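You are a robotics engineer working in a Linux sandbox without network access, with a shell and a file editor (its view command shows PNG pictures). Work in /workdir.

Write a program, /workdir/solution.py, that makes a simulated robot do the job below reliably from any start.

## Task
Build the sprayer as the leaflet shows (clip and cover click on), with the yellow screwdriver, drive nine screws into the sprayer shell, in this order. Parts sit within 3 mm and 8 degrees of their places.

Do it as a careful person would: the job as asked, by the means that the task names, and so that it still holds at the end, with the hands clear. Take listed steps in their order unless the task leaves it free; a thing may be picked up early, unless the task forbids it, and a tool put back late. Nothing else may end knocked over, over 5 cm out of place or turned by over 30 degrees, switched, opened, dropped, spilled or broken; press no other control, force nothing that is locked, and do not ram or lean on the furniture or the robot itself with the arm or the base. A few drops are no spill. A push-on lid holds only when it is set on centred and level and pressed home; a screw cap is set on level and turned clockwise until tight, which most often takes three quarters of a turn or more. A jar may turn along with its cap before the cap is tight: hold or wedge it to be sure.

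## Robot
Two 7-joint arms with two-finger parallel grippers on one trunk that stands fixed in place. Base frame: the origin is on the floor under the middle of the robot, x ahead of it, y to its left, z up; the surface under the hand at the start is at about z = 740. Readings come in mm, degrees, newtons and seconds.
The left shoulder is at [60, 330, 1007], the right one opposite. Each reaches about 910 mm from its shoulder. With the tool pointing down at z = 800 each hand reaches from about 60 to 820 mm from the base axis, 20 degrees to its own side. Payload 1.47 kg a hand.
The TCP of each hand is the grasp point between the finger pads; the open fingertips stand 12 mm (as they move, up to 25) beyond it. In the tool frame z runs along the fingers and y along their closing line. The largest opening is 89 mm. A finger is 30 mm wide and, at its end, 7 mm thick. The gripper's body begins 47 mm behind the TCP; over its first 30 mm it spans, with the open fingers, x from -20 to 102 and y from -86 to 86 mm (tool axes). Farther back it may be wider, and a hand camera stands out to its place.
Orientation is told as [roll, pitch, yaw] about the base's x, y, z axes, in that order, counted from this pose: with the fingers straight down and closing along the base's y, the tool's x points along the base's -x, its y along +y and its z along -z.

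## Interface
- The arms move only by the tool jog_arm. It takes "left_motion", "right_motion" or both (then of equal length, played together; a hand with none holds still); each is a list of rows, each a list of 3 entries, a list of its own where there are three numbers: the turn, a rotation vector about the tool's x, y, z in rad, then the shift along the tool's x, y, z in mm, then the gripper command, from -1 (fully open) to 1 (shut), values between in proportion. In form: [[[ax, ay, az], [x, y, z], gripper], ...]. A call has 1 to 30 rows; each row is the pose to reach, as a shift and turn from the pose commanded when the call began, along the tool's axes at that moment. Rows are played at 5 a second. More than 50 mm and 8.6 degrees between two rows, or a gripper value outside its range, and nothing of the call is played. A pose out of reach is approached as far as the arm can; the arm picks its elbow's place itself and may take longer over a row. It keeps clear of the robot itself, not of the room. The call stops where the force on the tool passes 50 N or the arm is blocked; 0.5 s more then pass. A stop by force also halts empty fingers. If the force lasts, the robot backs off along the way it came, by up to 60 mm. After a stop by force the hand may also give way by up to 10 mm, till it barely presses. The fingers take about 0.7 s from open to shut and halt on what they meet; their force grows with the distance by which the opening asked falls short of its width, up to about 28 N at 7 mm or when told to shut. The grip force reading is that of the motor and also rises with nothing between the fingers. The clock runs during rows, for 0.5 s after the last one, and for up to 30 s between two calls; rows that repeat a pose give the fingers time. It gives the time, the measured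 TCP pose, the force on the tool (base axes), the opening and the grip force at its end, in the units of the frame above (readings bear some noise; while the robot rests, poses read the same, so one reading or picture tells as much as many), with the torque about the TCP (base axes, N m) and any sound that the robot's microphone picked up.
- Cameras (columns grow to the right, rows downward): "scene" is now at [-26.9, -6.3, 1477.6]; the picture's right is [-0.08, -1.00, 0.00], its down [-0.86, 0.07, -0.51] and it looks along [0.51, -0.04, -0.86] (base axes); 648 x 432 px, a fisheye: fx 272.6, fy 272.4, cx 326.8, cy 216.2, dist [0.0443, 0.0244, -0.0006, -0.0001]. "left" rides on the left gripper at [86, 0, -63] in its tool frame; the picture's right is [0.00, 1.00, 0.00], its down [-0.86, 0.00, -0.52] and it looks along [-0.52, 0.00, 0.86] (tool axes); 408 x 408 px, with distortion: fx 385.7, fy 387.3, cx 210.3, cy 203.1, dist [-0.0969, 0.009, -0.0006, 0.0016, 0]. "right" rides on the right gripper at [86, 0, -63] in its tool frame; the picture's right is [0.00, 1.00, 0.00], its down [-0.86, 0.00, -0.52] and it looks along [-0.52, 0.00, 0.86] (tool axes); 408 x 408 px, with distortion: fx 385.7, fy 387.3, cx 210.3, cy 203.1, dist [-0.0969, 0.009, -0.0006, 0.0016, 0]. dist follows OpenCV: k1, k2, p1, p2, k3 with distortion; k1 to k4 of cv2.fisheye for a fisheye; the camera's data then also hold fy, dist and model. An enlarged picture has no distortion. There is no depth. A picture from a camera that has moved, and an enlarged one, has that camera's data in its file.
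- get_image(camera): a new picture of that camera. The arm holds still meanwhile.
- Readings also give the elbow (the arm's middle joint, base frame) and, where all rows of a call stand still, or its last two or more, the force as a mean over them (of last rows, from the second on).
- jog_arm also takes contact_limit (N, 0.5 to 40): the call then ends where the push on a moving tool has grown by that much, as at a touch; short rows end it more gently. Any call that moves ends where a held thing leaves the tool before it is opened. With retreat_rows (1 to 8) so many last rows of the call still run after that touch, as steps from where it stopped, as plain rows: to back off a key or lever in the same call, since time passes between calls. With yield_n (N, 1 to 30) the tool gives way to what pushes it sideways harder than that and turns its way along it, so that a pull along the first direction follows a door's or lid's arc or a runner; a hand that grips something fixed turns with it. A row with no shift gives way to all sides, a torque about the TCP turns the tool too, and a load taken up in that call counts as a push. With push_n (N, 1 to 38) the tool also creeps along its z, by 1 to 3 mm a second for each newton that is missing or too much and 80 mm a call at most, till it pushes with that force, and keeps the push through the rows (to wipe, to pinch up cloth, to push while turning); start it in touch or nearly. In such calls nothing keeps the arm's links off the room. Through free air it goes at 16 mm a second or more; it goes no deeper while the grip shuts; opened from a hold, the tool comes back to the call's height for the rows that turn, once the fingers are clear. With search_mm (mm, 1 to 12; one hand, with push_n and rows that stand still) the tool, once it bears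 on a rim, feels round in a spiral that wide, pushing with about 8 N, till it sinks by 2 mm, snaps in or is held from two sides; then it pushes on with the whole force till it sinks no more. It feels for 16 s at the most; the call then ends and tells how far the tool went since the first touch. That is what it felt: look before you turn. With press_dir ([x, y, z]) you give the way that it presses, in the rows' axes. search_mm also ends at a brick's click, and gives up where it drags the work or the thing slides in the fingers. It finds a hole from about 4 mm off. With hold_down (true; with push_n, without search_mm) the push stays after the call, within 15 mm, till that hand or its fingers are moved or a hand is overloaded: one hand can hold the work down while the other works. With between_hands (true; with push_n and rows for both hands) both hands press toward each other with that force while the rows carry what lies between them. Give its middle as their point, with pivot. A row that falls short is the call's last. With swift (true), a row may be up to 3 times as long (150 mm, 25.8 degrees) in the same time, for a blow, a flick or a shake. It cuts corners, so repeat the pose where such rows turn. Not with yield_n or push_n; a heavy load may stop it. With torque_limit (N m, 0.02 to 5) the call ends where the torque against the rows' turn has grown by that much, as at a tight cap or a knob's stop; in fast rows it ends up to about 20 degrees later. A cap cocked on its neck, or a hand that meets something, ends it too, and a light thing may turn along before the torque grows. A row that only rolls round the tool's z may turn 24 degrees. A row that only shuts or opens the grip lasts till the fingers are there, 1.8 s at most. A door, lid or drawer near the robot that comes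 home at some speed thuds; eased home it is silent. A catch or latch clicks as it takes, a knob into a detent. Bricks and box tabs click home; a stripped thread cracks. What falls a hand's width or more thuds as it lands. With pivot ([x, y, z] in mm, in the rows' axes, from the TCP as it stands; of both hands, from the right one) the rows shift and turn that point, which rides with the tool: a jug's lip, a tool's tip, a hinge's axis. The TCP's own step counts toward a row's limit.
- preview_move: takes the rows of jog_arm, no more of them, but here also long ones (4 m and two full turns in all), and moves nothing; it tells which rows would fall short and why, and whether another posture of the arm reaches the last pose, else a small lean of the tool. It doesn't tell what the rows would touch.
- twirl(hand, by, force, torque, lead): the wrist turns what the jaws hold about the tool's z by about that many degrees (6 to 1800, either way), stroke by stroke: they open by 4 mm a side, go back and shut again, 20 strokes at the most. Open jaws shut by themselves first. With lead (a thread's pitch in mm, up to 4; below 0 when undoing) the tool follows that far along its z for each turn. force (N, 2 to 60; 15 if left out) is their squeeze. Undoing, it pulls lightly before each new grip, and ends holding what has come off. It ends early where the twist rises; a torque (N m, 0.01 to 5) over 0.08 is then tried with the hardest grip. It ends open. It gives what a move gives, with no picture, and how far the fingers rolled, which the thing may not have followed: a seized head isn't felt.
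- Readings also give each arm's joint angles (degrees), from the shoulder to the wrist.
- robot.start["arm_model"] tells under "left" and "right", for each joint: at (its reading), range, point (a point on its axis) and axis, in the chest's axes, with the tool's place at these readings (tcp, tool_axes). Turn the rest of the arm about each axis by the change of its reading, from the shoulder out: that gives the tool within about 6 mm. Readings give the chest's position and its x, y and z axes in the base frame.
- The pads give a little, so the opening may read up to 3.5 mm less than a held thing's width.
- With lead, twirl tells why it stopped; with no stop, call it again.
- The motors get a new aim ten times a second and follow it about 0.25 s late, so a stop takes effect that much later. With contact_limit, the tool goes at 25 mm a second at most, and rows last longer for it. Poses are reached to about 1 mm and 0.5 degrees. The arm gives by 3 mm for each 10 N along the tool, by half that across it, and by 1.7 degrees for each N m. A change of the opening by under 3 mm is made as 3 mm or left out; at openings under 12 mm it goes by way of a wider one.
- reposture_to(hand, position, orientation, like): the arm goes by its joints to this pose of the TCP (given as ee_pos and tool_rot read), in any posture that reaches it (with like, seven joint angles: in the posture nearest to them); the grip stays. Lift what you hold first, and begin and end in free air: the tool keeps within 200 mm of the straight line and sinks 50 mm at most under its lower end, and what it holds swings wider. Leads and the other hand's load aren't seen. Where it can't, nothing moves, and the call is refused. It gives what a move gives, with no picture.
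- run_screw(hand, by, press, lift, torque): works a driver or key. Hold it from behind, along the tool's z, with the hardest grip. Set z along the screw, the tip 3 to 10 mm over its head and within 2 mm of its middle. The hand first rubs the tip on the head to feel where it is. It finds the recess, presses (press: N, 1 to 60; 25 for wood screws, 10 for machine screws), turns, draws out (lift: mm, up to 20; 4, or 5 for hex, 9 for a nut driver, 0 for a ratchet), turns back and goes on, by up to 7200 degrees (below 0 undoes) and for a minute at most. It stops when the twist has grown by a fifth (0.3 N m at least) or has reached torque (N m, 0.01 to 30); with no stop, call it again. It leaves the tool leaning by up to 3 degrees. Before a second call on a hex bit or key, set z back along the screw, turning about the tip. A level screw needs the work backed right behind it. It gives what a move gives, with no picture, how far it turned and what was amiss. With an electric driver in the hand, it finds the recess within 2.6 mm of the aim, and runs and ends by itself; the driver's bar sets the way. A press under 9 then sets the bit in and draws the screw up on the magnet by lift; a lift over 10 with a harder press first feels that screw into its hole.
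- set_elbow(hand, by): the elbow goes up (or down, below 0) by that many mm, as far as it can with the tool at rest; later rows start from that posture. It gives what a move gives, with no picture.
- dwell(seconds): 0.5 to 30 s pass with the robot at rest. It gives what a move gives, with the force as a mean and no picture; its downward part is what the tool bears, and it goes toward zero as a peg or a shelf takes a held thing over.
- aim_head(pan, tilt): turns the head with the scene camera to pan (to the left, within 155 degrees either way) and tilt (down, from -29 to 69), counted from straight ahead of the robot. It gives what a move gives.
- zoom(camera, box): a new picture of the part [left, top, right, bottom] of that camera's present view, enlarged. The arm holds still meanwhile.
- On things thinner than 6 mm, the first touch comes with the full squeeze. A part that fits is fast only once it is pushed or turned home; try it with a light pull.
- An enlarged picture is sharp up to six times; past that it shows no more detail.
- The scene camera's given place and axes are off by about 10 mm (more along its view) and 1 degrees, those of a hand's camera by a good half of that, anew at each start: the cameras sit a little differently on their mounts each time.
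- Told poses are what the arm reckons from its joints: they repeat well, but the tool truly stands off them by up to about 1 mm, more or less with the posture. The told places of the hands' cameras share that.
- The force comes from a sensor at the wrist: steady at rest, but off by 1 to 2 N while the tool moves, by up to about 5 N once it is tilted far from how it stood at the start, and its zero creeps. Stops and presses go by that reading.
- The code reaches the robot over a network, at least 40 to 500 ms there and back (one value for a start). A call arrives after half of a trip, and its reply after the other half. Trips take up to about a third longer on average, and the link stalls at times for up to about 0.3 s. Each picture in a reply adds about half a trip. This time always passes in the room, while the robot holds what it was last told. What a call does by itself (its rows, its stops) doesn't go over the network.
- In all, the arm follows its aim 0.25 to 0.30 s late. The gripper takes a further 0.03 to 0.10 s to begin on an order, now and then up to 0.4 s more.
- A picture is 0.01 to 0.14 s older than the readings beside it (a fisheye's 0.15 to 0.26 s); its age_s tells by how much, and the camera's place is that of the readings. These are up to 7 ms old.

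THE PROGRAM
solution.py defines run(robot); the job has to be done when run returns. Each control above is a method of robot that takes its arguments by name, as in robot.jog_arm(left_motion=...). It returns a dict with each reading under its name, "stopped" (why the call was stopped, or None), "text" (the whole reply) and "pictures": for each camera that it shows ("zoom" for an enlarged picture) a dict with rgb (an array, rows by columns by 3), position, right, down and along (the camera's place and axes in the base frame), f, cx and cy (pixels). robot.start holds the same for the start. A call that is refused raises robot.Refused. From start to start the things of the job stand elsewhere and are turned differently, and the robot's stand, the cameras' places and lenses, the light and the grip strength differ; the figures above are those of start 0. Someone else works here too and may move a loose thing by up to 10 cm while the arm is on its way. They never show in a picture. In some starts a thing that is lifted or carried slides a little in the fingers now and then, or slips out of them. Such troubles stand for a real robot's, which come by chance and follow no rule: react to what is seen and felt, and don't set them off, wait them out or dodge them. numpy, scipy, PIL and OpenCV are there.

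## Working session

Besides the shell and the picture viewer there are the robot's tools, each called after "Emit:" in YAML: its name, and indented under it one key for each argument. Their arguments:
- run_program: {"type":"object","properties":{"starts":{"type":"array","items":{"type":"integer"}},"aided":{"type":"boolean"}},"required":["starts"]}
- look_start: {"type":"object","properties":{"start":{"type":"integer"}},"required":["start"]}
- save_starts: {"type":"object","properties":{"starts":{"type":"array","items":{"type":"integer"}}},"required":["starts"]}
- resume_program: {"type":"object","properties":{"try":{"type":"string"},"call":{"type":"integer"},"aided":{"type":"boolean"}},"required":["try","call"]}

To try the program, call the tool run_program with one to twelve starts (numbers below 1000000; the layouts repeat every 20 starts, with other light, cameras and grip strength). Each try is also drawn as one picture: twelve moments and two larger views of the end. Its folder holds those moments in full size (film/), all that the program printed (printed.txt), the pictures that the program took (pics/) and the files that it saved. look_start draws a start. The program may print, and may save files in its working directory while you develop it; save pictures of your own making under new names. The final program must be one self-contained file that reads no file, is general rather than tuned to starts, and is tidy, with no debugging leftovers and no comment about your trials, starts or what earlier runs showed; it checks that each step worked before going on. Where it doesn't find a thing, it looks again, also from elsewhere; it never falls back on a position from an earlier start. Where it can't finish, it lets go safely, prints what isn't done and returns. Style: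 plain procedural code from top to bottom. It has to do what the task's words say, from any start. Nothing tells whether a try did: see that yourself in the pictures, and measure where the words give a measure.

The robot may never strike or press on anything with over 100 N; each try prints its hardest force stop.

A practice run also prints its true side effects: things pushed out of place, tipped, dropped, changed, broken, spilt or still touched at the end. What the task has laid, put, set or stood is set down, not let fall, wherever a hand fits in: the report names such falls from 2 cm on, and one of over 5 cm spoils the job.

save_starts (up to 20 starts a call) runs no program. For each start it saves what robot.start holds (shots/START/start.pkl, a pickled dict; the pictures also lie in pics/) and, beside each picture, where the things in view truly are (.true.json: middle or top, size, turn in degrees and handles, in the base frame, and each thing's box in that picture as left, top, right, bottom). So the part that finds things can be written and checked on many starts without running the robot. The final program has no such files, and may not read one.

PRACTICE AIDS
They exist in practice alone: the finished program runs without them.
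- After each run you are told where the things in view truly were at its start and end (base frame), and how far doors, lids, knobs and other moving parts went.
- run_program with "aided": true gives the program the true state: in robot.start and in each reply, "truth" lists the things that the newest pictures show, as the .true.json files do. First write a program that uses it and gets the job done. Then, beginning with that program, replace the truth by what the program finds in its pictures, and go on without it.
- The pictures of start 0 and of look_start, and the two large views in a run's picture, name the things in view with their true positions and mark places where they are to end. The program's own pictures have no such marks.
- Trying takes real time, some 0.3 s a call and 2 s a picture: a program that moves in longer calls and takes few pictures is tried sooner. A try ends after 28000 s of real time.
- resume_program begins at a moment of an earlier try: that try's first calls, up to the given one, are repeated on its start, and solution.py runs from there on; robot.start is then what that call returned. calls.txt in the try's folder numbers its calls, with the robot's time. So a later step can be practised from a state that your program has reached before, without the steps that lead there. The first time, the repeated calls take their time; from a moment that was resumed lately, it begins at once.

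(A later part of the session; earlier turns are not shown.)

```bash
cd /workdir; cat src/15_models.py src/60_plan.py
```

```text
# ---------------------------------------------------------------- the sprayer
# Each part's axes are those of the shell once it is in: x towards the tip, y away from the grip, z up.

TABLE = 740.0
SHELL_MIDDLE = 31.65
BOSSES = np.array([[-100, 81.5, 17.4], [-100, 38.5, 17.4], [-12, 79.5, 20.4], [98, 80.5, 17.6], [98, 39.5, 17.6],
                   [-83, 20, 16.2], [-9, 20, 16.2], [-83, -81, 16.2], [-13, -81, 16.2]])
BOSS_GROUPS = [[0, 1, 5], [2, 6], [3, 4], [7, 8]]

ACROSS = turn(Z, 90)
SHAPES = {
    "motor": [lathe("black", [(-15.5, 11.4), (-14.9, 12), (-8.9, 12)]), lathe("light", [(-8.9, 12), (14.1, 12), (15, 11.1)]),
              lathe("brass", [(16, 2.8), (17, 2.8)]), lathe("brass", [(17, 1), (20.2, 1)])],
    "head": [block("black", (-14, 7), (-13, 13), (-13, 13), 1.5), block("light", (7, 14), (-13, 13), (-13, 13), 1.4),
             solid("light", [[x, y, z] for x, y in ((-3.4, 6.4), (-3.4, -6.4), (4, 0)) for z in (12, 13.1)]),
             block("light", (-10.2, -3.4), (-2.2, 2.2), (12, 13.1))],
    "clip": [block("orange", (-6, 6), (-16, 16), (6, 8.5), 0.6)]
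            + [solid("orange", [[x, side * y, z] for x in (-6, 6) for y, z in ((12.6, 6), (15.8, 6), (15.8, -8.4), (13.6, -8.4), (12.6, -7))])
               for side in (-1, 1)],
    "filter": [lathe("yellow", [(-15, 9.3), (-14.3, 9.9), (14.3, 9.9), (15, 9.3)]), lathe("light", [(-18, 2), (18, 2)])],
    "green": [block("green", (-17, 17), (-0.8, 0.8), (-15, 15)), block("light", (4, 10), (-5, -0.8), (-11, -4), 0.3),
              block("black", (-8, 2), (-2.5, -0.8), (-9, -1))],
    "jet": [lathe("brass", [(-11, 6.2), (-10.2, 7), (10.2, 7), (11, 6.2)]), lathe("brass", [(11, 3.1), (30.3, 3.1), (33, 1.8)])],
    "lamp": [block("blue", (-0.8, 0.8), (-16, 16), (1.5, 13))]
            + [block("blue", (-0.8, 0.8), (4.4 * side, 16 * side), (-13, 1.5)) for side in (-1, 1)]
            + [block("light", (0.8, 1.8), (y * side - 2, y * side + 2), (z - 2, z + 2))
               for y, z in ((4, 8), (9.5, 2), (8.5, -6)) for side in (-1, 1)],
    "black": [block("black", (-8, 8), (-2.25, 2.25), (-14, 13.7), 0.6), block("light", (-2.8, 2.8), (-2.5, 2.5), (-2.2, 14))],
    "red": [block("red", (-8, 8), (-2.25, 2.25), (-14, 13.7), 0.6), block("light", (-2.8, 2.8), (-2.5, 2.5), (-2.2, 14))],
    "cell": [lathe("purple", [(-32.3, 8), (-31.3, 9), (22.7, 9)], ACROSS), lathe("light", [(22.7, 9), (31.3, 9), (32.3, 8)], ACROSS)],
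    "switch": [block("teal", (-10, 10), (-3.2, 3.2), (-10.5, 8.8), 0.4), block("light", (-3, 3), (-1.6, 1.6), (8.8, 10.6), 0.3)],
    "driver": [lathe("yellow", [(-91, 14), (-88, 17), (-77, 17)]), lathe("black", [(-77, 17), (-9, 17)]),
               lathe("yellow", [(-9, 17), (41, 17), (55, 8)]), lathe("light", [(55, 5.5), (60, 4.5), (65, 2)]),
               lathe("light", [(65, 1.9), (91, 1.9)])],
    "holder": [lathe("black", [(-35, 34), (-29, 34)], turn(Y, -90)), lathe("black", [(-29, 22), (35, 22)], turn(Y, -90))],
    "cover": [arch("light", (-111, -97), 60, 30, -13.5, 24), arch("light", (-97, 2), 60, 32.5, -13.5, 27),
              arch("light", (2, 111), 60, 30, -13.5, 24)]
             + [block("light", xs, ys, (-13.5, 6.5), 2) for xs, ys in (((-92, -57), (-92, 34)), ((-18, -2), (-92, 34)),
                                                                     ((-92, -2), (13, 34)), ((-92, -2), (-92, -70)))],
}

# Where each part sits in the shell, in the order of the leaflet, and where it waits on the parts board.
SEATS = {"motor": (-76.5, 60, 7), "head": (-41.1, 60, 7), "clip": (-76.5, 60, 13.5), "filter": (38.9, 60, 7),
         "green": (-2.2, 60, 9), "jet": (72.9, 60, 7), "lamp": (90.4, 60, 10), "black": (-75.2, -65.8, 9),
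         "red": (-75.2, 5.9, 9), "cell": (-75.2, -30, 9), "switch": (-37.2, 21.4, 9), "cover": (0, 0, 19.5)}
CRADLES = {"motor": (-68, 78, 14), "filter": (-68, 11, 12), "green": (68, 78, 17), "jet": (-8, 11, 9), "lamp": (72, 11, 15),
           "red": (-22, -37, 16), "black": (-22, -87, 16), "cell": (-78, -63.5, 11)}

SHAPES["board"] = [block("light", (-110, 110), (-112.5, 112.5), (-6, 0))] + [
    piece for pose, rows in (
        (shift(-68, 78, 0), posts(12.8, 12.2, 14.5, 12)), (shift(0, 78, 0), posts(11.2, 13.2, 15.6, 11)),
        (shift(68, 78, 0), posts(14.2, 1, 3, 11)), (shift(-68, 11, 0), posts(12.3, 10.2, 12.7, 11)),
        (shift(-8, 11, 0), posts(8.3, 7.2, 9.7, 8.5)), (shift(72, 11, 0) @ ACROSS, posts(13.3, 1, 3, 11)),
        (shift(-22, -37, 0), posts(5, 2.6, 4.5, 11)), (shift(-22, -87, 0), posts(5, 2.6, 4.5, 11)),
        (shift(-78, -63.5, 0) @ ACROSS, posts(29.8, 9.2, 11.8, 10.5)), (shift(28, -60, 0), posts(7, 3.3, 5.3, 11)))
    for piece in ribs(rows, pose, 0)]
SHAPES["shell"] = ribs([
    (-111, 111, 34, 86, -4), (-111, 111, 84, 92.5, 6), (-111, 111, 27, 36, 6), (-111, -106, 29, 91, 6), (106, 111, 29, 91, 6),
    (111, 118, 36, 84, 16), (45, 75, 17, 34, 20), (-93, -2, -91, 30, -4), (-93, -89.5, -91, 30, 6), (-5.5, -2, -91, 30, 6),
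    (-93, -2, -91, -87.5, 6), (-60.5, -56.5, -72, 14, 6), (-18, -14, -72, 14, 6), (-58, -16, 12, 16.5, 6), (-58, -16, -74, -70, 6),
    (-43.5, -37, 84, 87, 11), (46.5, 53, 84, 87, 11), (21.5, 28, 33, 36, 11), (-90, -87, -76.5, -70, 11),
    (-49, -42, -88, -85, 11), (-8.5, -5, -32, -25, 11),
    (-94.3, -92, 54, 66, 4), (-61, -55, 54, 66, 4), (-27, -15, 54, 66, 5), (10.5, 24, 54, 66, 5), (54, 62, 54, 66, 4),
    (84, 86.2, 54, 66, 3), (-85, -68, 73, 77, 5), (-85, -68, 43, 47, 5), (87.5, 93.4, 71.9, 78.2, 9), (87.5, 93.4, 41.8, 48.1, 9),
    (-85.5, -65, 1.5, 10.2, 5), (-85.5, -65, -70.2, -61.5, 5), (-49.5, -25, 16, 27, 6)], np.eye(4), -20) + [
    piece for pose, rows in (
        (shift(-76.5, 60, 0), posts(12.8, 12.2, 14.8, 6) + posts(7, 12.9, 17, 9)), (shift(-41.1, 60, 0), posts(11.2, 13.2, 15.8, 3)),
        (shift(38.9, 60, 0), posts(12.3, 10.2, 12.8, 6)), (shift(72.9, 60, 0), posts(8.3, 7.2, 9.8, 7)),
        (shift(-75.2, -30, 0) @ ACROSS, posts(29.8, 9.2, 12, 9)))
    for piece in ribs(rows, pose, -20)] + [
    lathe("light", [(-20, 2.7), (z + 0.5, 2.7)], shift(x, y, 0) @ turn(Y, -90)) for x, y, z in BOSSES]
SHAPES["nest"] = ribs([(-127, 127, -106, 112, -25.5)], np.eye(4), -31) + ribs([
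    (-121, -111, 45, 77, 2), (118, 128, 45, 77, 2), (-70, -37, 93, 103, 2), (57, 90, 91, 101, 2), (77, 105, 19, 30, 2),
    (-103, -93, -64, -37, 2), (-2, 8, -64, -37, 2), (-60, -30, -102, -91, 2)], np.eye(4), -26)

# Along which of its axes the fingers may close on a thing, and how wide it is there.
GRIPS = {"motor": [(X, 30.5), (Y, 24)], "head": [(Y, 26), (X, 28), (Z, 26)], "clip": [(X, 12), (Y, 31.6)],
         "filter": [(X, 30), (Y, 19.8)], "green": [(Y, 1.6)], "jet": [(Y, 14)], "lamp": [(X, 1.6)],
         "black": [(Y, 4.5), (X, 16)], "red": [(Y, 4.5), (X, 16)], "cell": [(X, 18)], "switch": [(Y, 6.4), (X, 20)],
         "driver": [(Y, 34)]}
ROLL_AXES = {"motor": X, "filter": X, "jet": X, "cell": Y, "driver": X}
REVERSIBLE = ("clip", "switch", "filter", "black", "red")

# The ways in which a thing can lie: as in the shell, on an end, on a side, or upside down.
UPRIGHT, OVER = np.eye(4), turn(X, 180)
ON_REAR, ON_FRONT, ON_LEFT, ON_RIGHT = turn(Y, -90), turn(Y, 90), turn(X, -90), turn(X, 90)
LIES = {
    "motor": [UPRIGHT, ON_REAR, ON_FRONT], "filter": [UPRIGHT, ON_REAR], "jet": [UPRIGHT, ON_REAR], "cell": [UPRIGHT],
    "head": [UPRIGHT, ON_LEFT, ON_RIGHT, OVER, ON_REAR, ON_FRONT], "clip": [UPRIGHT, ON_REAR, OVER, ON_LEFT],
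    "green": [UPRIGHT, ON_LEFT, ON_RIGHT], "lamp": [UPRIGHT, ON_REAR, ON_FRONT],
    "black": [UPRIGHT, ON_LEFT, ON_REAR, OVER], "red": [UPRIGHT, ON_LEFT, ON_REAR, OVER],
    "switch": [UPRIGHT, ON_LEFT, ON_REAR], "driver": [UPRIGHT], "cover": [UPRIGHT], "holder": [UPRIGHT],
}


# ---------------------------------------------------------------- choosing a grasp

def contact_map(name, axis, width):
    """Points of a thing's middle plane where both pads would touch it, and where something stands out between them."""
    pace = max(0.7, span(name) / 90)
    line = np.arange(-0.8 * span(name), 0.8 * span(name), pace)
    first, second = np.eye(3)[axis == 0]
    points = (line[:, None, None] * first + line[None, :, None] * second).reshape(-1, 3)
    half = np.array([1e4 * (1 - cast([(SHAPES[name], np.eye(4))], side * 1e4 * axis, points - side * 1e4 * axis)[0])
                     for side in (-1, 1)])
    return points[(np.abs(half - width / 2) < 0.01 * width + 0.02).all(0)], points[(half > width / 2 + 1.2).any(0)], pace ** 2


def grasps_of(name):
    """For each closing axis the frames of the fingertips, in the thing's axes, that hold it, and the cost of each."""
    if name in state["grasps"]:
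        return state["grasps"][name]
    families = []
    sideways, depths = (a.ravel() for a in np.meshgrid(np.arange(-12, 13, 3.0), np.arange(-14, 24, 1.0)))
    for axis, width in GRIPS[name]:
        touch, bulge, area = contact_map(name, axis, width)
        frames, costs, ways = [], [], []
        for angle in range(0, 360, 5):
            along = apply(turn(axis, angle), np.roll(axis, 1))
            frame = np.eye(4)
            frame[:3, :3] = np.array([np.cross(axis, along), axis, along]).T
            (x, z), (bulge_x, bulge_z) = ((p @ frame[:3, 0] - sideways[:, None], p @ along - depths[:, None]) for p in (touch, bulge))
            covered = (np.abs(x) < 14.5) & (z < -1.5) & (z > -38) & (np.abs(x) + z < 11.5)
            held = covered.sum(1) * area
            worth = held / (held + 0.4 * min(len(touch) * area, 150))
            lever = np.abs((covered * x).sum(1) / np.maximum(covered.sum(1), 1) + sideways)
            good = (worth > 0.2) & ~((np.abs(bulge_x) < 15.5) & (bulge_z < 0.7)).any(1)
            for half in (0, 180):
                some = np.tile(frame @ turn(Z, half), (good.sum(), 1, 1))
                some[:, :3, 3] = sideways[good, None] * frame[:3, 0] + depths[good, None] * along
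                frames.append(some)
                costs.append((4 * (1 - worth) + lever / 15 + np.abs(sideways) / 25)[good])
                ways.append(np.full(good.sum(), 2 * angle + half // 180))
        families.append({"width": width, "frames": np.vstack(frames), "costs": np.hstack(costs), "ways": np.hstack(ways)})
    state["grasps"][name] = families
    return families


def opened(width, play):
    return max(width + 2 * play, 13)


def finger_costs(name, pose, family, seating):
    """The cost of each grasp of a thing at a pose for want of room, and by how much it must be let go too high."""
    tips = pose @ family["frames"]
    lean = np.degrees(np.arccos(np.clip(-tips[:, 2, 2], -1, 1)))
    usable = (lean < 66) & (np.abs(tips[:, 2, 1]) < 0.35)
    chart = heights(pose[:3, 3], 75, 0.5, [name])
    points = finger_points(family["width"], opened(family["width"], 2.5 if seating else 3.5))
    tight, roomy = np.full((2, len(tips)), -99.0)
    tight[usable] = clearance(widened(chart, 1), tips[usable], points) - 0.6
    allowance = 3 if seating and name in ROLL_AXES else 0
    usable &= tight >= -allowance
    roomy[usable] = clearance(widened(chart, 2), tips[usable], points) - 1.6
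    drop = np.clip(-tight, 0, allowance)
    return np.where(usable, (lean / 60) ** 2 + lean / 150 + 0.3 * drop + 0.5 * ramp(roomy, 0, -2), np.inf), drop


def shortlist(family, costs):
    """The cheapest grasp for each way of pointing the hand."""
    order = np.argsort(costs)[:np.isfinite(costs).sum()]
    return order[np.unique(family["ways"][order], return_index=True)[1]]


def reach_costs(hand, poses):
    """The cost of poses for an arm, which must also get a little way above them."""
    if not len(poses):
        return np.zeros(0)
    ease = postures(hand, np.vstack([poses, raised(poses, 70)]))[1].reshape(2, -1).min(0)
    return np.where(ease > 0, (1 - ease) ** 2, np.inf)


def carries(name, start, goal, memory):
    """Ways to take a thing from one pose to another without letting go: the grasps, with their costs for the hand."""
    options = []
    for index, family in enumerate(grasps_of(name)):
        for pose, seating in ((start, False), (goal, True)):
            if (pose.tobytes(), seating, index) not in memory:
                memory[pose.tobytes(), seating, index] = finger_costs(name, pose, family, seating)
        (picking, _), (placing, drop) = memory[start.tobytes(), False, index], memory[goal.tobytes(), True, index]
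        costs = family["costs"] + picking + placing
        chosen = shortlist(family, costs)
        if len(chosen):
            holds = family["frames"][chosen] @ shift(0, 0, -tip_reach(family["width"]))
            opening = opened(family["width"], 5)
            room = np.minimum(*(hand_clearance(pose @ holds, opening, [name]) for pose in (start, goal)))
            options += [{"cost": costs[k] + ramp(clear, 3, 0), "hold": hold, "width": family["width"], "drop": drop[k], "goal": goal}
                        for k, hold, clear in zip(chosen, holds, room) if clear > -1.5]
    return options


def cheapest(options, start, goal_of=lambda option: option["goal"]):
    """The best of the options that an arm can reach at both ends, with that arm; None where there is none."""
    best = None
    if options:
        holds = np.array([option["hold"] for option in options])
        goals = np.array([goal_of(option) for option in options])
        for hand in HANDS:
            costs = [option["cost"] for option in options] + reach_costs(hand, start @ holds) + reach_costs(hand, goals @ holds)
            k = costs.argmin()
            if costs[k] < (np.inf if best is None else best["cost"]):
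                best = dict(options[k], cost=costs[k], hand=hand, goal=goals[k])
    return best


def free_spots(name, count):
    """Places on the bare bench with the most room about them that both arms reach well."""
    chart = heights(np.array([600.0, 0]), 800, MAP_CELL, [name])
    grid = chart[0][int((MAP_CORNER[0] - chart[1][0]) / MAP_CELL):][:len(state["bare"])]
    bare = cv2.morphologyEx(state["bare"], cv2.MORPH_CLOSE, np.ones((3, 3)))
    count_, labels = cv2.connectedComponents(bare, connectivity=4)
    bench = labels == np.bincount(labels[(grid == TABLE) & (bare > 0) & (cv2.dilate((grid > TABLE).astype(np.uint8) * (grid < TABLE + 10), np.ones((15, 15))) > 0)]).argmax()
    room = cv2.distanceTransform((bench & (grid == TABLE)).astype(np.uint8), cv2.DIST_L2, 5) * MAP_CELL
    cells = np.stack(np.meshgrid(*map(np.arange, room.shape), indexing="ij"), -1) * MAP_CELL + MAP_CORNER
    far = np.max([np.linalg.norm(cells - state["arm_model"][hand]["point"][0][:2], axis=-1) for hand in HANDS], axis=0)
    merit = np.minimum(room, 55) - 0.25 * np.maximum(far - 600, 0) - 0.01 * far - 999 * (room < span(name) / 2 + 12)
    spots = []
    while len(spots) < count and merit.max() > -200:
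        spots.append(cells[np.unravel_index(merit.argmax(), merit.shape)])
        merit[np.linalg.norm(cells - spots[-1], axis=-1) < 120] = -999
    return spots


def seats_of(name):
    seat = state["things"]["shell"] @ shift(SEATS[name])
    return [seat, seat @ turn(Z, 180)] if name in REVERSIBLE and name not in state["cradled"] else [seat]


def plan(name):
    """The next carry of a part: into its seat, or where that can't be done, to a stop on the bench."""
    start, memory = state["things"][name], {}
    seats = seats_of(name)
    best = cheapest([option for seat in seats for option in carries(name, start, seat, memory)], start)
    if best is not None and (best["cost"] < 5.5 or name in state["cradled"]):
        return dict(best, final=True)
    best = best and dict(best, final=True, cost=best["cost"] + 3)
    for spot in free_spots(name, 3):
        for lie in [lie for lie in LIES[name] if lie is not UPRIGHT or name not in ("green", "lamp")]:
            stop = resting(name, lie, spot, TABLE)
            there = carries(name, start, stop, memory)
            on = [option for seat in seats for option in carries(name, stop, seat, memory)]
            for yaw in range(0, 360, 30):
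                turned = shift(stop[:3, 3]) @ turn(Z, yaw) @ shift(-stop[:3, 3]) @ stop
                first = cheapest([option for option in there], start, lambda option: turned)
                if first is None:
                    continue
                second = cheapest(on, turned)
                cost = first["cost"] + (second["cost"] if second else 20 - 3 * lie[2, 2] + 9 * (lie[2, :3] @ start[2, :3] > 0.9))
                if best is None or cost < best["cost"]:
                    best = dict(first, cost=cost, final=False)
        if best is not None and best["cost"] < 12:
            break
    return best
```

```bash
cd /workdir; cat src/20_holes.py src/30_calibrate.py src/40_fit.py
```

```text
def grey(view):
    return cv2.cvtColor(view["rgb"], cv2.COLOR_RGB2GRAY).astype(np.float32)


def find_holes(view, height, radius, rim, least=0.8):
    """Pixels of dark round holes in a light rim that lie level at about the given height."""
    centre = on_level(view, np.array(view["rgb"].shape[1::-1]) / 2, height)
    to_pixels = (project(view, centre + np.eye(3)[:2]) - project(view, centre)).T
    reach = int(rim * scale_at(view, centre)) + 2
    rows, columns = np.mgrid[-reach:reach + 1, -reach:reach + 1]
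    out = np.linalg.norm(np.stack([columns, rows], -1) @ np.linalg.inv(to_pixels).T, axis=-1)
    pattern = np.clip((out - radius) * scale_at(view, centre) + 0.5, 0, 1).astype(np.float32)
    image = grey(view)
    match = cv2.matchTemplate(image, pattern, cv2.TM_CCOEFF_NORMED, mask=(out < rim).astype(np.float32))
    match[~(np.abs(match) < 1.01)] = 0
    pixels = []
    while match.max() > least:
        row, column = np.unravel_index(match.argmax(), match.shape)
        cv2.circle(match, (int(column), int(row)), reach, 0, -1)
        patch = image[row:row + 2 * reach + 1, column:column + 2 * reach + 1]
        light, dark = np.median(patch[(out > (radius + rim) / 2) & (out < rim)]), patch[out < 0.7 * radius].mean()
        if dark < 0.75 * light:
            weight = np.clip((0.8 * light + 0.2 * dark - patch) / (0.4 * (light - dark)), 0, 1) * (out < 0.85 * rim)
            pixels.append(reach + np.array([column, row]) + [np.average(a, weights=weight) for a in (columns, rows)])
    return np.array(pixels).reshape(-1, 2)


def match_pattern(points, pattern, tolerance):
    """The level pose that lays most of the pattern on the points, and how many it meets."""
    if len(points) < 3:
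        return np.eye(4), 0
    seen, wanted = points[:, 0] + 1j * points[:, 1], pattern[:, 0] + 1j * pattern[:, 1]
    tree, best = cKDTree(points[:, :2]), (0, 1, 0)
    for a, b in zip(*np.triu_indices(len(wanted), 1)):
        factor = (seen[None] - seen[:, None]) / (wanted[b] - wanted[a])
        first, second = np.nonzero(np.abs(np.abs(factor) - 1) < 0.05)
        if abs(wanted[b] - wanted[a]) < 80 or not len(first):
            continue
        factor = factor[first, second]
        laid = seen[first, None] + factor[:, None] * (wanted - wanted[a])
        score = np.clip(1 - (tree.query(np.stack([laid.real, laid.imag], -1))[0] / tolerance) ** 4, 0, 1).sum(1)
        k = score.argmax()
        if score[k] > best[0]:
            best = (score[k], factor[k], seen[first[k]] - factor[k] * wanted[a])
    score, factor, origin = best
    return shift(origin.real, origin.imag, 0) @ turn(Z, np.degrees(np.angle(factor))), score


def holes_in(views, height, radius, rim, least):
    """The holes of several views, as (view, pixel) pairs and as points at the given height."""
    found = [(view, pixel) for view in views for pixel in find_holes(view, height, radius, rim, least)]
    return found, np.array([on_level(view, pixel, height) for view, pixel in found]).reshape(-1, 3)


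def sight_bosses(views, pose, least=0.8):
    """Matches the holes in views of one camera place to the bosses of a shell near the pose."""
    height = apply(pose, BOSSES)[:, 2].mean()
    found, points = holes_in(views, height, 1.0, 2.2, least)
    near = np.linalg.norm(points - pose[:3, 3], axis=1) < 180
    flat = on_level(views[0], project(views[0], apply(pose, BOSSES)), height)
    laid, score = match_pattern(points[near], flat - pose[:3, 3], 3.0)
    if score < 4.5 or gap(laid, np.eye(4))[1] > 8:
        return []
    distance, index = cKDTree(apply(laid, flat - pose[:3, 3])[:, :2]).query(points[:, :2])
    return [(view, pixel, boss) for (view, pixel), off, boss in zip(found, distance, index) if off < 5]


def adjust(camera, sightings, pose, freedom):
    """Fits the error of a camera's mount and the shell's pose, within its freedom, to sightings of the bosses."""
    spread = np.array(freedom + [0.012] * 3 + [7, 7, 12] + ([0.0012] * 3 + [0.4] * 3) * len(sightings))
    rays = [np.array([(pixel - view["middle"]) / view["f"] for view, pixel, _ in group]) for group in sightings]

    def misses(values):
        steps = [nudge(step) for step in (values * spread).reshape(-1, 6)]
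        out = [values]
        for group, ray, jitter in zip(sightings, rays, steps[2:]):
            eye = group[0][0]["told"] @ steps[1] @ jitter
            local = apply(inverse(eye) @ pose @ steps[0], BOSSES[[boss for *_, boss in group]])
            miss = (local[:, :2] - ray * local[:, 2:]).ravel() / (0.25 if camera == "scene" else 0.06)
            out.append(miss / (1 + (miss / 4) ** 2) ** 0.25)
        return np.concatenate(out)

    steps = (least_squares(misses, np.zeros(len(spread)), method="lm").x * spread).reshape(-1, 6)
    state[camera]["error"] = nudge(steps[1])
    return pose @ nudge(steps[0])


def spread_viewpoints(hand, point, distance, count):
    """Reachable viewpoints of a point that differ from each other as much as possible."""
    poses = np.array([viewpoint(hand, point, distance, yaw, tilt) for yaw in range(0, 360, 15) for tilt in (-12, 10, 31)])
    joints, ease = postures(hand, poses)
    poses, roll = poses[ease > 0.3], joints[ease > 0.3, 6]
    chosen = [np.abs(roll).argmax()]
    while len(chosen) < min(count, len(poses)):
        apart = np.linalg.norm((poses[:, None] - poses[chosen])[..., :3, :3] * [1, 1, 2], axis=(2, 3))
        chosen.append(apart.min(1).argmax())
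    return poses[sorted(chosen, key=lambda k: roll[k])]


def look_at_bosses(hand, pose):
    return [look(hand, apply(pose, BOSSES[group].mean(0)), 125) for group in BOSS_GROUPS]


def survey():
    """Enlarged pictures of the whole bench from the head."""
    for hand in HANDS:
        park(hand)
    return [look("scene", np.array([x, y, TABLE]), 380) for x in (490, 800) for y in (-560, -280, 0, 280, 560)]


def find_shell(views):
    height = TABLE + SHELL_MIDDLE + BOSSES[:, 2].mean()
    pose, score = match_pattern(holes_in(views, height, 1.0, 2.2, 0.65)[1], BOSSES, 2.5)
    if score < 5.5:
        raise Trouble("the shell was not found")
    return raised(pose, TABLE + SHELL_MIDDLE)


def calibrate(views):
    """Finds the shell and, by its bosses, how the cameras sit on their mounts and by how much the arms differ."""
    pose = find_shell(views)
    from_head = sight_bosses(views, pose, 0.65)
    found = []
    for hand in HANDS:
        sightings = []
        for place in spread_viewpoints(hand, pose[:3, 3], 330, 6):
            travel(hand, place, 950)
            sightings += filter(None, [sight_bosses(look_at_bosses(hand, pose), pose)])
        park(hand)
        if len(sightings) < 3:
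            raise Trouble(f"the {hand} camera did not make out the shell")
        pose = adjust(hand, sightings, pose, [0.1, 0.1, 1, 99, 99, 99])
        found.append(pose)
    pose = between(*found, step=gap(*found)[0] * 0.6 + 1e-3, angle=90)[0]
    if pose[2, 2] > np.cos(np.radians(1)):
        pose = shift(pose[0, 3], pose[1, 3], TABLE + SHELL_MIDDLE) @ turn(Z, heading(pose[:3, 0]))
    for hand, own in zip(HANDS, found):
        state[hand]["offset"] = pose[:3, 3] - own[:3, 3]
        state[hand]["aim"] = shift(state[hand]["offset"]) @ state[hand]["aim"]
    if from_head:
        adjust("scene", [from_head], pose, [0.001] * 3 + [0.5] * 3)
    for view in views:
        view["pose"] = view["told"] @ state["scene"]["error"]
    state["things"].update(shell=pose, nest=pose)


# ---------------------------------------------------------------- fitting a model to pictures

HUES = {"red": (0, 12), "orange": (26, 8), "brass": (41, 9), "yellow": (48, 9), "green": (138, 20), "teal": (167, 11),
        "table": (192, 14), "blue": (228, 16), "purple": (260, 16)}


def ramp(values, zero, one):
    return np.clip((values - zero) / (one - zero), 0, 1)


def likeness(rgb, colour):
    """How much each pixel looks like a colour, from 0 to 1."""
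    hue, saturation, value = cv2.split(cv2.cvtColor(rgb / np.float32(255), cv2.COLOR_RGB2HSV))
    if colour == "light":
        return ramp(value, 0.27, 0.4) * ramp(saturation, 0.3, 0.18)
    if colour == "black":
        return np.maximum(ramp(value, 0.2, 0.13) * ramp(saturation, 0.7, 0.5), ramp(value, 0.42, 0.3) * ramp(saturation, 0.25, 0.15))
    middle, width = HUES[colour]
    vivid = ramp(saturation, 0.12, 0.22) if colour == "table" else ramp(saturation, 0.3, 0.45)
    return ramp(np.abs((hue - middle + 180) % 360 - 180), 1.5 * width, 0.8 * width) * vivid * ramp(value, 0.04, 0.1)


def tip_reach(opening):
    """How far the fingertips stand beyond the TCP."""
    return np.interp(opening, [0, 10, 22, 36, 53, 71, 89], [24.4, 25.1, 25.5, 24.6, 22.6, 18.4, 12.5])


FINGER = [block("black", (-15.6, 15.6), (-0.3, 7.5), (-40, 0.6)), block("black", (-15, 15), (0, 16), (-70, -10.5))]


def fingers_in(view):
    """The fingers of both hands as they stood for a view, if they were near enough to matter."""
    return [(FINGER, pose @ turn(Z, half) @ shift(0, opening / 2, tip_reach(opening)))
            for pose, opening in view["hands"].values() for half in (0, 180) if view["camera"] != "scene"]


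def outline(pieces, pose, view, others):
    """Points on a model's edges that a view shows, the way across each edge, and the colours on its two sides."""
    eye = view["pose"][:3, 3]
    point, along, first, second = (np.vstack([piece["rim"] for piece in pieces]) @ pose[:3, :3].T).transpose(1, 0, 2)
    ray = point + pose[:3, 3] - eye
    front = np.array([(ray * first).sum(1) < 0, (ray * second).sum(1) < 0])
    across = np.cross(ray / np.linalg.norm(ray, axis=1, keepdims=True), along)
    length = np.linalg.norm(across, axis=1)
    keep = ((front[0] != front[1]) | front[0] & ((first * second).sum(1) < 0.45)) & (length > 0.3)
    pixel = project(view, eye + ray)
    keep &= ((pixel > 4) & (pixel < np.array(view["rgb"].shape[1::-1]) - 5)).all(1)
    ray, across, out = ray[keep], across[keep] / length[keep, None], (first + second)[keep]
    rays = np.vstack([ray + 0.03 * out, ray - 0.35 * across, ray + 0.35 * across])
    depth, colour, normal = (np.array(np.split(a, 3)) for a in cast([(pieces, pose)] + others, eye, rays))
    step = (colour[1] != colour[2]) | ((normal[1] * normal[2]).sum(1) < 0.5)
    keep = ((depth[0] - 1) * np.linalg.norm(ray, axis=1) > -0.3) & step
    return eye + ray[keep], across[keep], colour[1:, keep]


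def edge_offsets(view, points, across, colours, reach):
    """How far across, in mm, the picture's best edge lies from each point, and how well it suits."""
    scale = scale_at(view, points.mean(0))
    pace = max(1 / scale, reach / 12)
    count = int(np.ceil(reach / pace)) + 3
    offsets = np.arange(-count, count + 1) * pace
    pixels = project(view, points[:, None] + offsets[:, None] * across[:, None]).astype(np.float32)
    smooth = cv2.GaussianBlur(view["rgb"].astype(np.float32), (0, 0), max(0.8, 0.6 * pace * scale))
    profile = cv2.remap(smooth, pixels[..., 0], pixels[..., 1], cv2.INTER_LINEAR, borderMode=cv2.BORDER_REPLICATE)
    slope = np.linalg.norm(profile[:, 3:-1] - profile[:, 1:-3], axis=2)
    change = np.zeros_like(slope)
    for colour in set(colours.ravel()) - {"", "other"}:
        like = likeness(profile, colour)
        change += (like[:, :-4] - like[:, 4:]) * ((colours[0] == colour) * 1 - (colours[1] == colour))[:, None]
    suit = slope / (slope + 18) * np.clip(0.45 + 0.8 * change, 0.1, 1)
    peak = (slope[:, 1:-1] >= slope[:, :-2]) & (slope[:, 1:-1] >= slope[:, 2:])
    best = (suit[:, 1:-1] * peak * np.exp(-(offsets[3:-3] / reach) ** 2)).argmax(1) + 1
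    rows = np.arange(len(best))
    before, top, after = (slope[rows, best + k] for k in (-1, 0, 1))
    fine = np.clip(0.5 * (after - before) / np.maximum(2 * top - before - after, 1e-3), -0.5, 0.5)
    return offsets[best + 2] + fine * pace, suit[rows, best] * peak[rows, best - 1]


def refine(pieces, pose, views, freedom, others=(), reaches=(3, 2, 1.4, 1, 0.7, 0.7), axes=np.eye(4)):
    """Draws a model's edges onto those of the views. The freedom gives degrees and mm along the given axes.

    Returns the pose and the share of the edges that the pictures bear out.
    """
    spread = np.concatenate([np.radians(freedom[:3]), freedom[3:]])
    frame = axes[:3, :3]
    start, values, share = pose, np.zeros(6), 0.0
    for reach in reaches:
        rows, found = [], []
        for view in views:
            points, across, colours = outline(pieces, pose, view, list(others) + fingers_in(view))
            if len(points) > 3:
                rows.append(np.hstack([np.cross(points - pose[:3, 3], across) @ frame, across @ frame]) * spread)
                found.append(edge_offsets(view, points, across, colours, reach))
        if not rows:
            return pose, 0.0
        rows, (offset, suit) = np.vstack(rows), np.hstack(found)
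        step = np.zeros(6)
        for _ in range(4):
            weight = 4 * suit / (1 + ((offset - rows @ step) / (0.3 * reach)) ** 2)
            step = np.linalg.solve(rows.T * weight @ rows + np.eye(6), rows.T * weight @ offset - values)
        values += step
        pose = shift(start[:3, 3] + frame @ (values * spread)[3:]) @ turn(frame @ (values * spread)[:3]) @ shift(-start[:3, 3]) @ start
        share = np.mean((np.abs(offset - rows @ step) < 0.6 * reach) * ramp(suit, 0.08, 0.2))
    return pose, share
```

```bash
cd /workdir; cat src/45_search.py src/50_bench.py src/dev.py; cat /tmp/a.py; cat tools/lib.py tools/build.sh; ls tools
```

```text
def cut_out(view, point, field, density):
    """A part of a view about a point, some field mm wide, at so many pixels per mm."""
    factor, size = density / scale_at(view, point), int(field * density)
    offset = size / 2 - project(view, point) * factor
    smooth = cv2.GaussianBlur(view["rgb"], (0, 0), max(0.3, 0.4 / factor))
    rgb = cv2.warpAffine(smooth, np.column_stack([np.eye(2) * factor, offset]), (size, size), borderValue=(255, 0, 255))
    return dict(view, rgb=rgb, f=view["f"] * factor, middle=view["middle"] * factor + offset)


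def paint(bodies, view, low, high):
    """The colours that the bodies would show in a box of a view."""
    columns, rows = np.meshgrid(np.arange(low[0], high[0]), np.arange(low[1], high[1]))
    flat = (np.column_stack([columns.ravel(), rows.ravel()]) - view["middle"]) / view["f"]
    rays = np.column_stack([flat, np.ones(len(flat))]) @ view["pose"][:3, :3].T
    return cast(bodies, view["pose"][:3, 3], rays)[1].reshape(columns.shape)


def colour_maps(pieces, view):
    """For each colour of a model, how much the pixels have it, and how rare it is in the view."""
    maps = {colour: likeness(view["rgb"], colour) for colour in {piece["colour"] for piece in pieces}}
    return {colour: (like, 1 - 0.7 * like.mean()) for colour, like in maps.items()}


def colour_match(pieces, pose, view, maps, slide, others=()):
    """How well a model's colours match a view, at best 1, when it is slid by up to so many pixels; and that slide."""
    pixels = project(view, apply(pose, corners_of(pieces)))
    size = np.array(view["rgb"].shape[1::-1])
    low = np.clip(pixels.min(0).astype(int) - 3, slide, size - slide)
    high = np.clip(pixels.max(0).astype(int) + 5, slide, size - slide)
    if (high - low).min() < 3:
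        return -1.0, np.zeros(2)
    painted = paint([(pieces, pose), *others], view, low, high)
    score, most = 0.0, 1e-6
    for colour, (like, rare) in maps.items():
        inside = (painted == colour).astype(np.float32)
        around = cv2.dilate(inside, np.ones((5, 5))) * (painted == "")
        window = like[low[1] - slide:high[1] + slide, low[0] - slide:high[0] + slide]
        mask = inside - around * rare ** 2
        score = score + cv2.matchTemplate(window, mask.astype(np.float32), cv2.TM_CCORR) - inside.sum() * (1 - rare)
        score = score - (inside.sum() - cv2.matchTemplate(window, inside, cv2.TM_CCORR)) * 0.5
        most += inside.sum() * rare
    row, column = np.unravel_index(score.argmax(), score.shape)
    return score.max() / most, np.array([column, row]) - slide


def span(name):
    return np.ptp(corners_of(SHAPES[name]), axis=0).max()


def resting(name, lie, point, level):
    """The pose of a thing that lies in the given way on a level."""
    return shift(point[0], point[1], level - apply(lie, corners_of(SHAPES[name]))[:, 2].min()) @ lie


def search(name, view, point, reach, poses, others=()):
    """Slides each pose over a view by up to reach mm from the point. Returns (match, pose) pairs, the best first."""
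    density = np.clip(36 / span(name), 0.35, 1.3)
    small = cut_out(view, point, 2 * reach + 1.6 * span(name) + 12, density)
    maps, found = colour_maps(SHAPES[name], small), []
    for pose in poses:
        pose = shift(on_level(small, project(small, point), pose[2, 3]) - pose[:3, 3]) @ pose
        match, slide = colour_match(SHAPES[name], pose, small, maps, int(reach * density), others)
        found.append((match, shift(on_level(small, project(small, pose[:3, 3]) + slide, pose[2, 3]) - pose[:3, 3]) @ pose))
    return sorted(found, key=lambda pair: -pair[0])


def judge(name, pose, views, others=()):
    """How well the colours of a thing at a pose match the views."""
    matches = []
    for view in views:
        small = cut_out(view, pose[:3, 3], 1.8 * span(name) + 20, min(np.clip(70 / span(name), 0.6, 2.5), scale_at(view, pose[:3, 3])))
        matches.append(colour_match(SHAPES[name], pose, small, colour_maps(SHAPES[name], small), 0, list(others) + fingers_in(view))[0])
    return np.mean(matches)


def colour_spots(name, views):
    """The places on the bench where the colours of a thing gather, strongest first, each with a view of it."""
    spots = []
    colours = {piece["colour"] for piece in SHAPES[name]}
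    colours = colours if name in ("motor", "head", "black", "holder", "cover") else colours - {"light", "black"}
    for view in views:
        size = np.array(view["rgb"].shape[1::-1])
        width = span(name) * scale_at(view, on_level(view, size / 2, TABLE)) / 4
        strength = np.inf
        for colour in colours:
            like = cv2.resize(likeness(view["rgb"], colour), None, fx=0.25, fy=0.25, interpolation=cv2.INTER_AREA)
            if colour != "light":
                like -= cv2.morphologyEx(like, cv2.MORPH_OPEN, np.ones((int(1.1 * width),) * 2), borderType=cv2.BORDER_REPLICATE)
            strength = np.minimum(strength, cv2.GaussianBlur(like, (0, 0), width / 4) * (4 if colour == "light" else 1))
        for row, column in zip(*np.nonzero((strength == cv2.dilate(strength, np.ones((7, 7)))) & (strength > 0.03))):
            pixel = 4 * np.array([column, row]) + 1.5
            inset = ramp(min(*pixel, *(size - pixel)), 0, 4 * width)
            spots.append((strength[row, column] * inset, on_level(view, pixel, TABLE + 12), view))
    chosen = []
    for _, point, view in sorted(spots, key=lambda spot: -spot[0]):
        if all(np.linalg.norm(point - other) > 0.5 * span(name) for other, _ in chosen):
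            chosen.append((point, view))
    return chosen


# ---------------------------------------------------------------- what stands on the bench

MAP_CORNER, MAP_CELL = np.array([150.0, -800.0]), 2.0


def fill(grid, cells, value):
    cv2.fillConvexPoly(grid, cv2.convexHull(np.round(cells[:, ::-1] * 8).astype(np.int32)), float(value), cv2.LINE_8, 3)


def map_bench(views):
    """Marks the bare bench, and takes whatever else is large and not yet known for something tall."""
    shape = state["tall"].shape
    cells = np.stack(np.meshgrid(*map(np.arange, shape), indexing="ij"), -1) * MAP_CELL + MAP_CORNER
    points = np.dstack([cells, np.full(shape, TABLE)])
    bare = np.zeros(shape, np.float32)
    for view in views:
        pixels = project(view, points).astype(np.float32)
        like = likeness(cv2.GaussianBlur(view["rgb"], (0, 0), 1.5), "table")
        bare = np.maximum(bare, cv2.remap(like, pixels[..., 0], pixels[..., 1], cv2.INTER_LINEAR))
    bare = cv2.morphologyEx((bare > 0.5).astype(np.uint8), cv2.MORPH_OPEN, np.ones((3, 3)))
    known = np.zeros(shape, np.uint8)
    for name, pose in state["things"].items():
        for piece in SHAPES[name]:
            shadow = on_level(views[0], project(views[0], apply(pose, piece["corners"])), TABLE)
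            fill(known, (shadow[:, :2] - MAP_CORNER) / MAP_CELL, 1)
    known = cv2.dilate(known, np.ones((7, 7)))
    other = cv2.morphologyEx(1 - (bare | known), cv2.MORPH_OPEN, np.ones((25, 25)))
    other[np.cumsum(cv2.erode(bare, np.ones((9, 9))) * (cells[..., 0] > state["things"]["nest"][0, 3] - 100), 0) == 0] = 0
    inward = cv2.distanceTransform(other, cv2.DIST_L2, 3) * MAP_CELL
    state["tall"] = (TABLE + other * np.minimum(70 + 3 * inward, 280)).astype(np.float32)
    state["bare"] = bare


def heights(centre, reach, cell, without=()):
    """A map about a point of how high things stand: the grid, its corner and its cell."""
    count, corner = int(2 * reach / cell), centre[:2] - reach
    grid = np.full((count, count), TABLE, np.float32)
    tops = [apply(pose, piece["corners"]) for name, pose in state["things"].items() if name not in without
            for piece in SHAPES[name]]
    for corners in sorted(tops, key=lambda corners: corners[:, 2].max()):
        fill(grid, (corners[:, :2] - corner) / cell, corners[:, 2].max())
    into = np.column_stack([np.eye(2) * MAP_CELL / cell, ((MAP_CORNER - corner) / cell)[::-1]])
    return np.maximum(grid, cv2.warpAffine(state["tall"], into, (count, count), borderValue=TABLE)), corner, cell


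def widened(chart, by):
    size = 2 * int(round(by / chart[2])) + 1
    return cv2.dilate(chart[0], cv2.getStructuringElement(cv2.MORPH_ELLIPSE, (size, size))), *chart[1:]


def height_at(chart, points):
    grid, corner, cell = chart
    index = np.clip((points[..., :2] - corner) / cell + 0.5, 0, len(grid) - 1).astype(int)
    return grid[index[..., 0], index[..., 1]]


def clearance(chart, poses, points):
    """For each pose, how far above the map the lowest of the points that ride with it stays."""
    out = []
    for first in range(0, len(poses), 500):
        some = poses[first:first + 500].astype(np.float32)
        placed = points.astype(np.float32) @ some[:, :3, :3].transpose(0, 2, 1) + some[:, None, :3, 3]
        out.append((placed[..., 2] - height_at(chart, placed)).min(1))
    return np.concatenate(out + [[]])


def skin(xs, ys, zs, step):
    """Points on the faces of a box."""
    grid = np.stack(np.meshgrid(*(np.linspace(a, b, int(np.ceil(abs(b - a) / step)) + 1) for a, b in (xs, ys, zs))), -1)
    inner = np.zeros(grid.shape[:3], bool)
    inner[1:-1, 1:-1, 1:-1] = True
    return grid[~inner]


def finger_points(width, opening):
    """Points about the room that the fingers sweep between two openings, counted from the middle of their tips."""
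    rim = [(x, 0) for x in np.linspace(0, 11.5, 6)] + [(13.3, -0.5), (14.5, -1.7)] + [(15, -z) for z in np.arange(3.5, 36, 2.6)]
    step = [(x, -11) for x in (0, 2.7, 5.4, 8)] + [(8, -z) for z in np.arange(14, 36, 3)]
    outer = opening / 2 + 7
    half = [(x, y, z) for x, z in rim for y in np.linspace(width / 2 + 1, outer, 6)]
    half += [(x, outer + y, z) for x, z in step for y in (2.2, 4.4, 6.5)]
    return np.vstack([np.array(half) * [a, b, 1] for a in (-1, 1) for b in (-1, 1)])


def body_points(opening):
    """Points on the gripper behind its fingers, on its camera and on the wrist, in the tool's frame."""
    knuckle, link = opening / 2 + 18, min(opening / 2 + 50, 86)
    return np.vstack([skin(*box, 11) for box in (
        ((-15, 15), (-knuckle, knuckle), (-16, -36)), ((-8, 8), (-link, link), (-36, -50)), ((-22, 34), (-54, 54), (-44, -82)),
        ((-58, 39), (-54, 54), (-82, -185)), ((76, 113), (-14, 14), (-65, -100)), ((-58, 58), (-58, 58), (-185, -300)))])


def hand_clearance(poses, opening, without=()):
    """How far the whole hand stays above everything, for poses with room to spare."""
    poses = np.array(poses).reshape(-1, 4, 4)
    low, high = poses[:, :2, 3].min(0), poses[:, :2, 3].max(0)
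    chart = widened(heights((low + high) / 2, (high - low).max() / 2 + 330, 3, without), 7)
    return clearance(chart, poses, np.vstack([body_points(opening), finger_points(opening, opening)[::9] + [0, 0, 25]]))


def neighbours(name, pose):
    """The pieces of other things that may hide a thing at a pose, as bodies for casting rays."""
    bodies = []
    for other, place in state["things"].items():
        middle, reach = apply(inverse(place), pose[:3, 3]), span(name) / 2 + 20
        pieces = [piece for piece in SHAPES[other] if other != name and (
            np.abs(np.clip(middle, piece["corners"].min(0), piece["corners"].max(0)) - middle)[:2] < reach).all()]
        bodies += [(pieces, place)] if pieces else []
    return bodies


def support_level(point):
    """The height of what a thing at this point would lie on."""
    levels = [TABLE]
    for name in {"board", "nest"} & set(state["things"]):
        pose, corners = state["things"][name], SHAPES[name][0]["corners"]
        local = apply(inverse(pose), point)[:2]
        if (local > corners.min(0)[:2]).all() and (local < corners.max(0)[:2]).all():
            levels.append(apply(pose, corners)[:, 2].max())
    return max(levels)


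def unrolled(name, pose):
    """The same pose of a round thing, turned about its own axis so that its z is up as far as can be."""
    if name not in ROLL_AXES or abs(pose[2, :3] @ ROLL_AXES[name]) > 0.9:
        return pose
    axis = ROLL_AXES[name]
    up = pose[2, :3] - axis * (pose[2, :3] @ axis)
    return pose @ turn(axis, np.degrees(np.arctan2(np.cross(Z, up) @ axis, up[2])))


def best_fit(name, views, point, reach, lies, level=None):
    """The pose of a thing near a point that suits the views best, with its merit (2 at the very best)."""
    level = support_level(point) if level is None else level
    sharp = views[0]["camera"] != "scene"
    freedom = np.array([8, 8, 15, 6, 6, 4] if sharp else [3, 3, 15, 6, 6, 1.5]) * 1.0
    tries = []
    for lie in lies:
        poses = [resting(name, turn(Z, yaw) @ lie, point, level) for yaw in range(0, 360, 18)]
        found = search(name, views[0], point, reach, poses, neighbours(name, poses[0]) if name not in ("driver", "cover") else ())
        tries += [found[0]] + [pair for pair in found if gap(pair[1], found[0][1])[1] > 50][:1]
    best = (-9, None)
    for _, pose in sorted(tries, key=lambda pair: -pair[0])[:8 if sharp else 3]:
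        others = neighbours(name, pose)
        pose, share = refine(SHAPES[name], pose, views, freedom, others, tuple(np.array([4, 3, 2, 1.4, 1, 0.7]) * (1 if sharp else 1.3)))
        best = max(best, (share + judge(name, pose, views, others), unrolled(name, pose)), key=lambda pair: pair[0])
    return best


def find_on_bench(name, views, lies, near=None, level=None):
    """Looks for a thing in the pictures from the head and returns its pose, or None."""
    chart = heights(np.array([600, 0]), 800, 4, [other for other in state["things"] if other not in ("holder", "driver", "cover") or other == name])
    spots = [(point, view) for point, view in colour_spots(name, views) if height_at(chart, point) < TABLE + 15][:30]
    if near is not None:
        spots.sort(key=lambda spot: np.linalg.norm(spot[0] - near) > 130)
    best = (0.85, None)
    for point, view in spots[:14]:
        best = max(best, best_fit(name, [view], point, 0.4 * span(name), lies, level), key=lambda pair: pair[0])
        if best[0] > 1.45:
            break
    say("found", name, best[0])
    return best[1]


def place_board(board, views):
    """Fits the parts board, with the parts that are still on it, to the pictures from the head."""
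    kit = SHAPES["board"][:1] + [solid(piece["colour"], piece["corners"] + CRADLES[name])
                                 for name in state["cradled"] for piece in SHAPES[name]]
    board = shift(board[0, 3], board[1, 3], TABLE + 6) @ turn(Z, heading(board[:3, 0]))
    board, _ = refine(kit, board, views, [0.01, 0.01, 5, 9, 9, 0.01], reaches=(10, 7, 4, 3, 2, 1.4))
    state["things"].update({name: board @ shift(CRADLES[name]) for name in state["cradled"]}, board=board)


def take_stock(views):
    """Finds everything that the job needs, and maps the rest of the bench."""
    things = state["things"]
    state["cradled"] = set(CRADLES)
    for name in ("driver", "holder", "cover", "cell"):
        pose = find_on_bench(name, views, [UPRIGHT], level=TABLE + 8 if name == "cell" else None)
        if pose is not None:
            things[name] = pose
    if "cell" in things:
        place_board(things["cell"] @ inverse(shift(CRADLES["cell"])), views)
    map_bench(views)
    for name in ("clip", "switch", "head"):
        pose = find_on_bench(name, views, LIES[name])
        if pose is not None:
            things[name] = pose


import pickle, time
LOG = []
OUT = open('out.txt', 'w', buffering=1)
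def say(*a):
    print(*[np.round(x, 2).tolist() if isinstance(x, (np.ndarray, float)) else x for x in a], file=OUT)
def keep(view, tag):
    view['tag'] = tag; LOG.append(view); return view
def dump():
    pickle.dump(LOG, open('log.pkl', 'wb'))
def keep_state():
    LOG.append({'tag': 'state', 'state': {k: v for k, v in state.items() if k not in ('robot',)}})
TRUTH = {}
def note_truth(reply):
    for t in reply.get('truth') or []: TRUTH[t['name']] = t
exec(open('/workdir/tools/lib.py').read())
from truth import truth
import time
def say(*a): pass
st=load('011_start0')[-1]['state']
for k in ('arm_model','chest'): state[k]=st[k]
state['grasps']={}
for s in map(int,sys.argv[1:]):
    T=truth(s); c=T['sprayer shell']['centre'] if s!=1 else [453,-50]
    S=shift(c[0],c[1],771.65)@turn(Z,-90); b=T['grey parts board']; B=shift(b['centre'][0],b['centre'][1],746)@turn(Z,b['yaw'])
    state.update(things={'shell':S,'nest':S,'board':B},tall=np.full((450, 800), TABLE, np.float32),cradled=set(CRADLES))
    state['things'].update({n:B@shift(CRADLES[n]) for n in CRADLES})
    out=[]
    for n in SEATS:
        if n in CRADLES:
            t0=time.time(); p=state['things'][n]
            o=cheapest(carries(n,p,seats_of(n)[0],{}),p)
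            if o is None: out.append(n+':NONE')
            else:
                H=o['hold']; out.append('%s:%s%.1f w%d t%d d%.0f'%(n,o['hand'][0].upper(),o['cost'],o['width'],np.degrees(np.arccos(-H[2,2])),o['drop']))
        if n!='cover': state['things'][n]=S@shift(SEATS[n])
    print(s,' '.join(out),flush=True)
import sys,glob,pickle
sys.path.insert(0,'/workdir/tools')
from vis import *
for _f in sorted(glob.glob('/workdir/src/[0-9]*.py')): exec(compile(open(_f).read(),_f,'exec'))
np.set_printoptions(precision=2,suppress=True,linewidth=170)
def ortho(view, frame, u0, u1, v0, v1, w, ppm=12, grid=5):
    """top-down resample in a frame at height w; u to the right, v up"""
    us=u0+(np.arange(int((u1-u0)*ppm))+.5)/ppm; vs=v1-(np.arange(int((v1-v0)*ppm))+.5)/ppm
    U,V=np.meshgrid(us,vs); px=project(view,apply(frame,np.stack([U,V,np.full_like(U,w)],-1))).astype(np.float32)
    im=cv2.remap(view['rgb'],px[...,0],px[...,1],cv2.INTER_CUBIC)
    if grid:
        for u in np.arange(np.ceil(u0),u1):
            x=int((u-u0)*ppm); big=u%grid==0
            cv2.line(im,(x,0),(x,10 if big else 4),(255,255,0),1)
            if u%(2*grid)==0: cv2.putText(im,'%d'%u,(x-10,24),0,0.4,(255,255,0),1,cv2.LINE_AA)
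        for v in np.arange(np.ceil(v0),v1):
            y=int((v1-v)*ppm); big=v%grid==0
            cv2.line(im,(0,y),(10 if big else 4,y),(255,255,0),1)
            if v%(2*grid)==0: cv2.putText(im,'%d'%v,(12,y+4),0,0.4,(255,255,0),1,cv2.LINE_AA)
    return im
def stretch(im,lo=1,hi=99.5):
    a,b=np.percentile(im,[lo,hi]); return np.clip((im.astype(float)-a)/(b-a)*255,0,255).astype(np.uint8)
def overlay(view,pieces,pose,k=2,others=(),img=None):
    im=cv2.resize(view['rgb'],None,fx=k,fy=k,interpolation=cv2.INTER_CUBIC) if img is None else img
    p,a,c=outline(pieces,pose,view,list(others)+fingers_in(view))
    for q in project(view,p): cv2.circle(im,tuple(int(round(x*16)) for x in (q+.5)*k-.5),14,(255,0,255),-1,cv2.LINE_AA,4)
    return im
def around(view,im,point,field,k=2,size=300):
    q=(project(view,point)+.5)*k; h=field*scale_at(view,point)*k/2
    M=np.array([[size/(2*h),0,size/2-q[0]*size/(2*h)],[0,size/(2*h),size/2-q[1]*size/(2*h)]])
    return cv2.warpAffine(im,M,(size,size),flags=cv2.INTER_LINEAR)
def ypr(p): return Rotation.from_matrix(p[:3,:3]).as_euler('ZYX',degrees=True)
NAMES={'motor':'pump motor','head':'pump head','clip':'orange motor clip','filter':'line filter','green':'green circuit board','jet':'brass jet','lamp':'blue lamp board','black':'black contact','red':'red contact','cell':'sprayer cell','switch':'teal micro switch','driver':'yellow screwdriver','cover':'sprayer cover'}
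#!/bin/bash
cd /workdir; cat src/[0-9]*.py src/dev.py ${1:-/tmp/main.py} > solution.py; python3 -m py_compile solution.py && echo built
build.sh
geo.py
lib.py
mont.py
truth.py
vis.py
```

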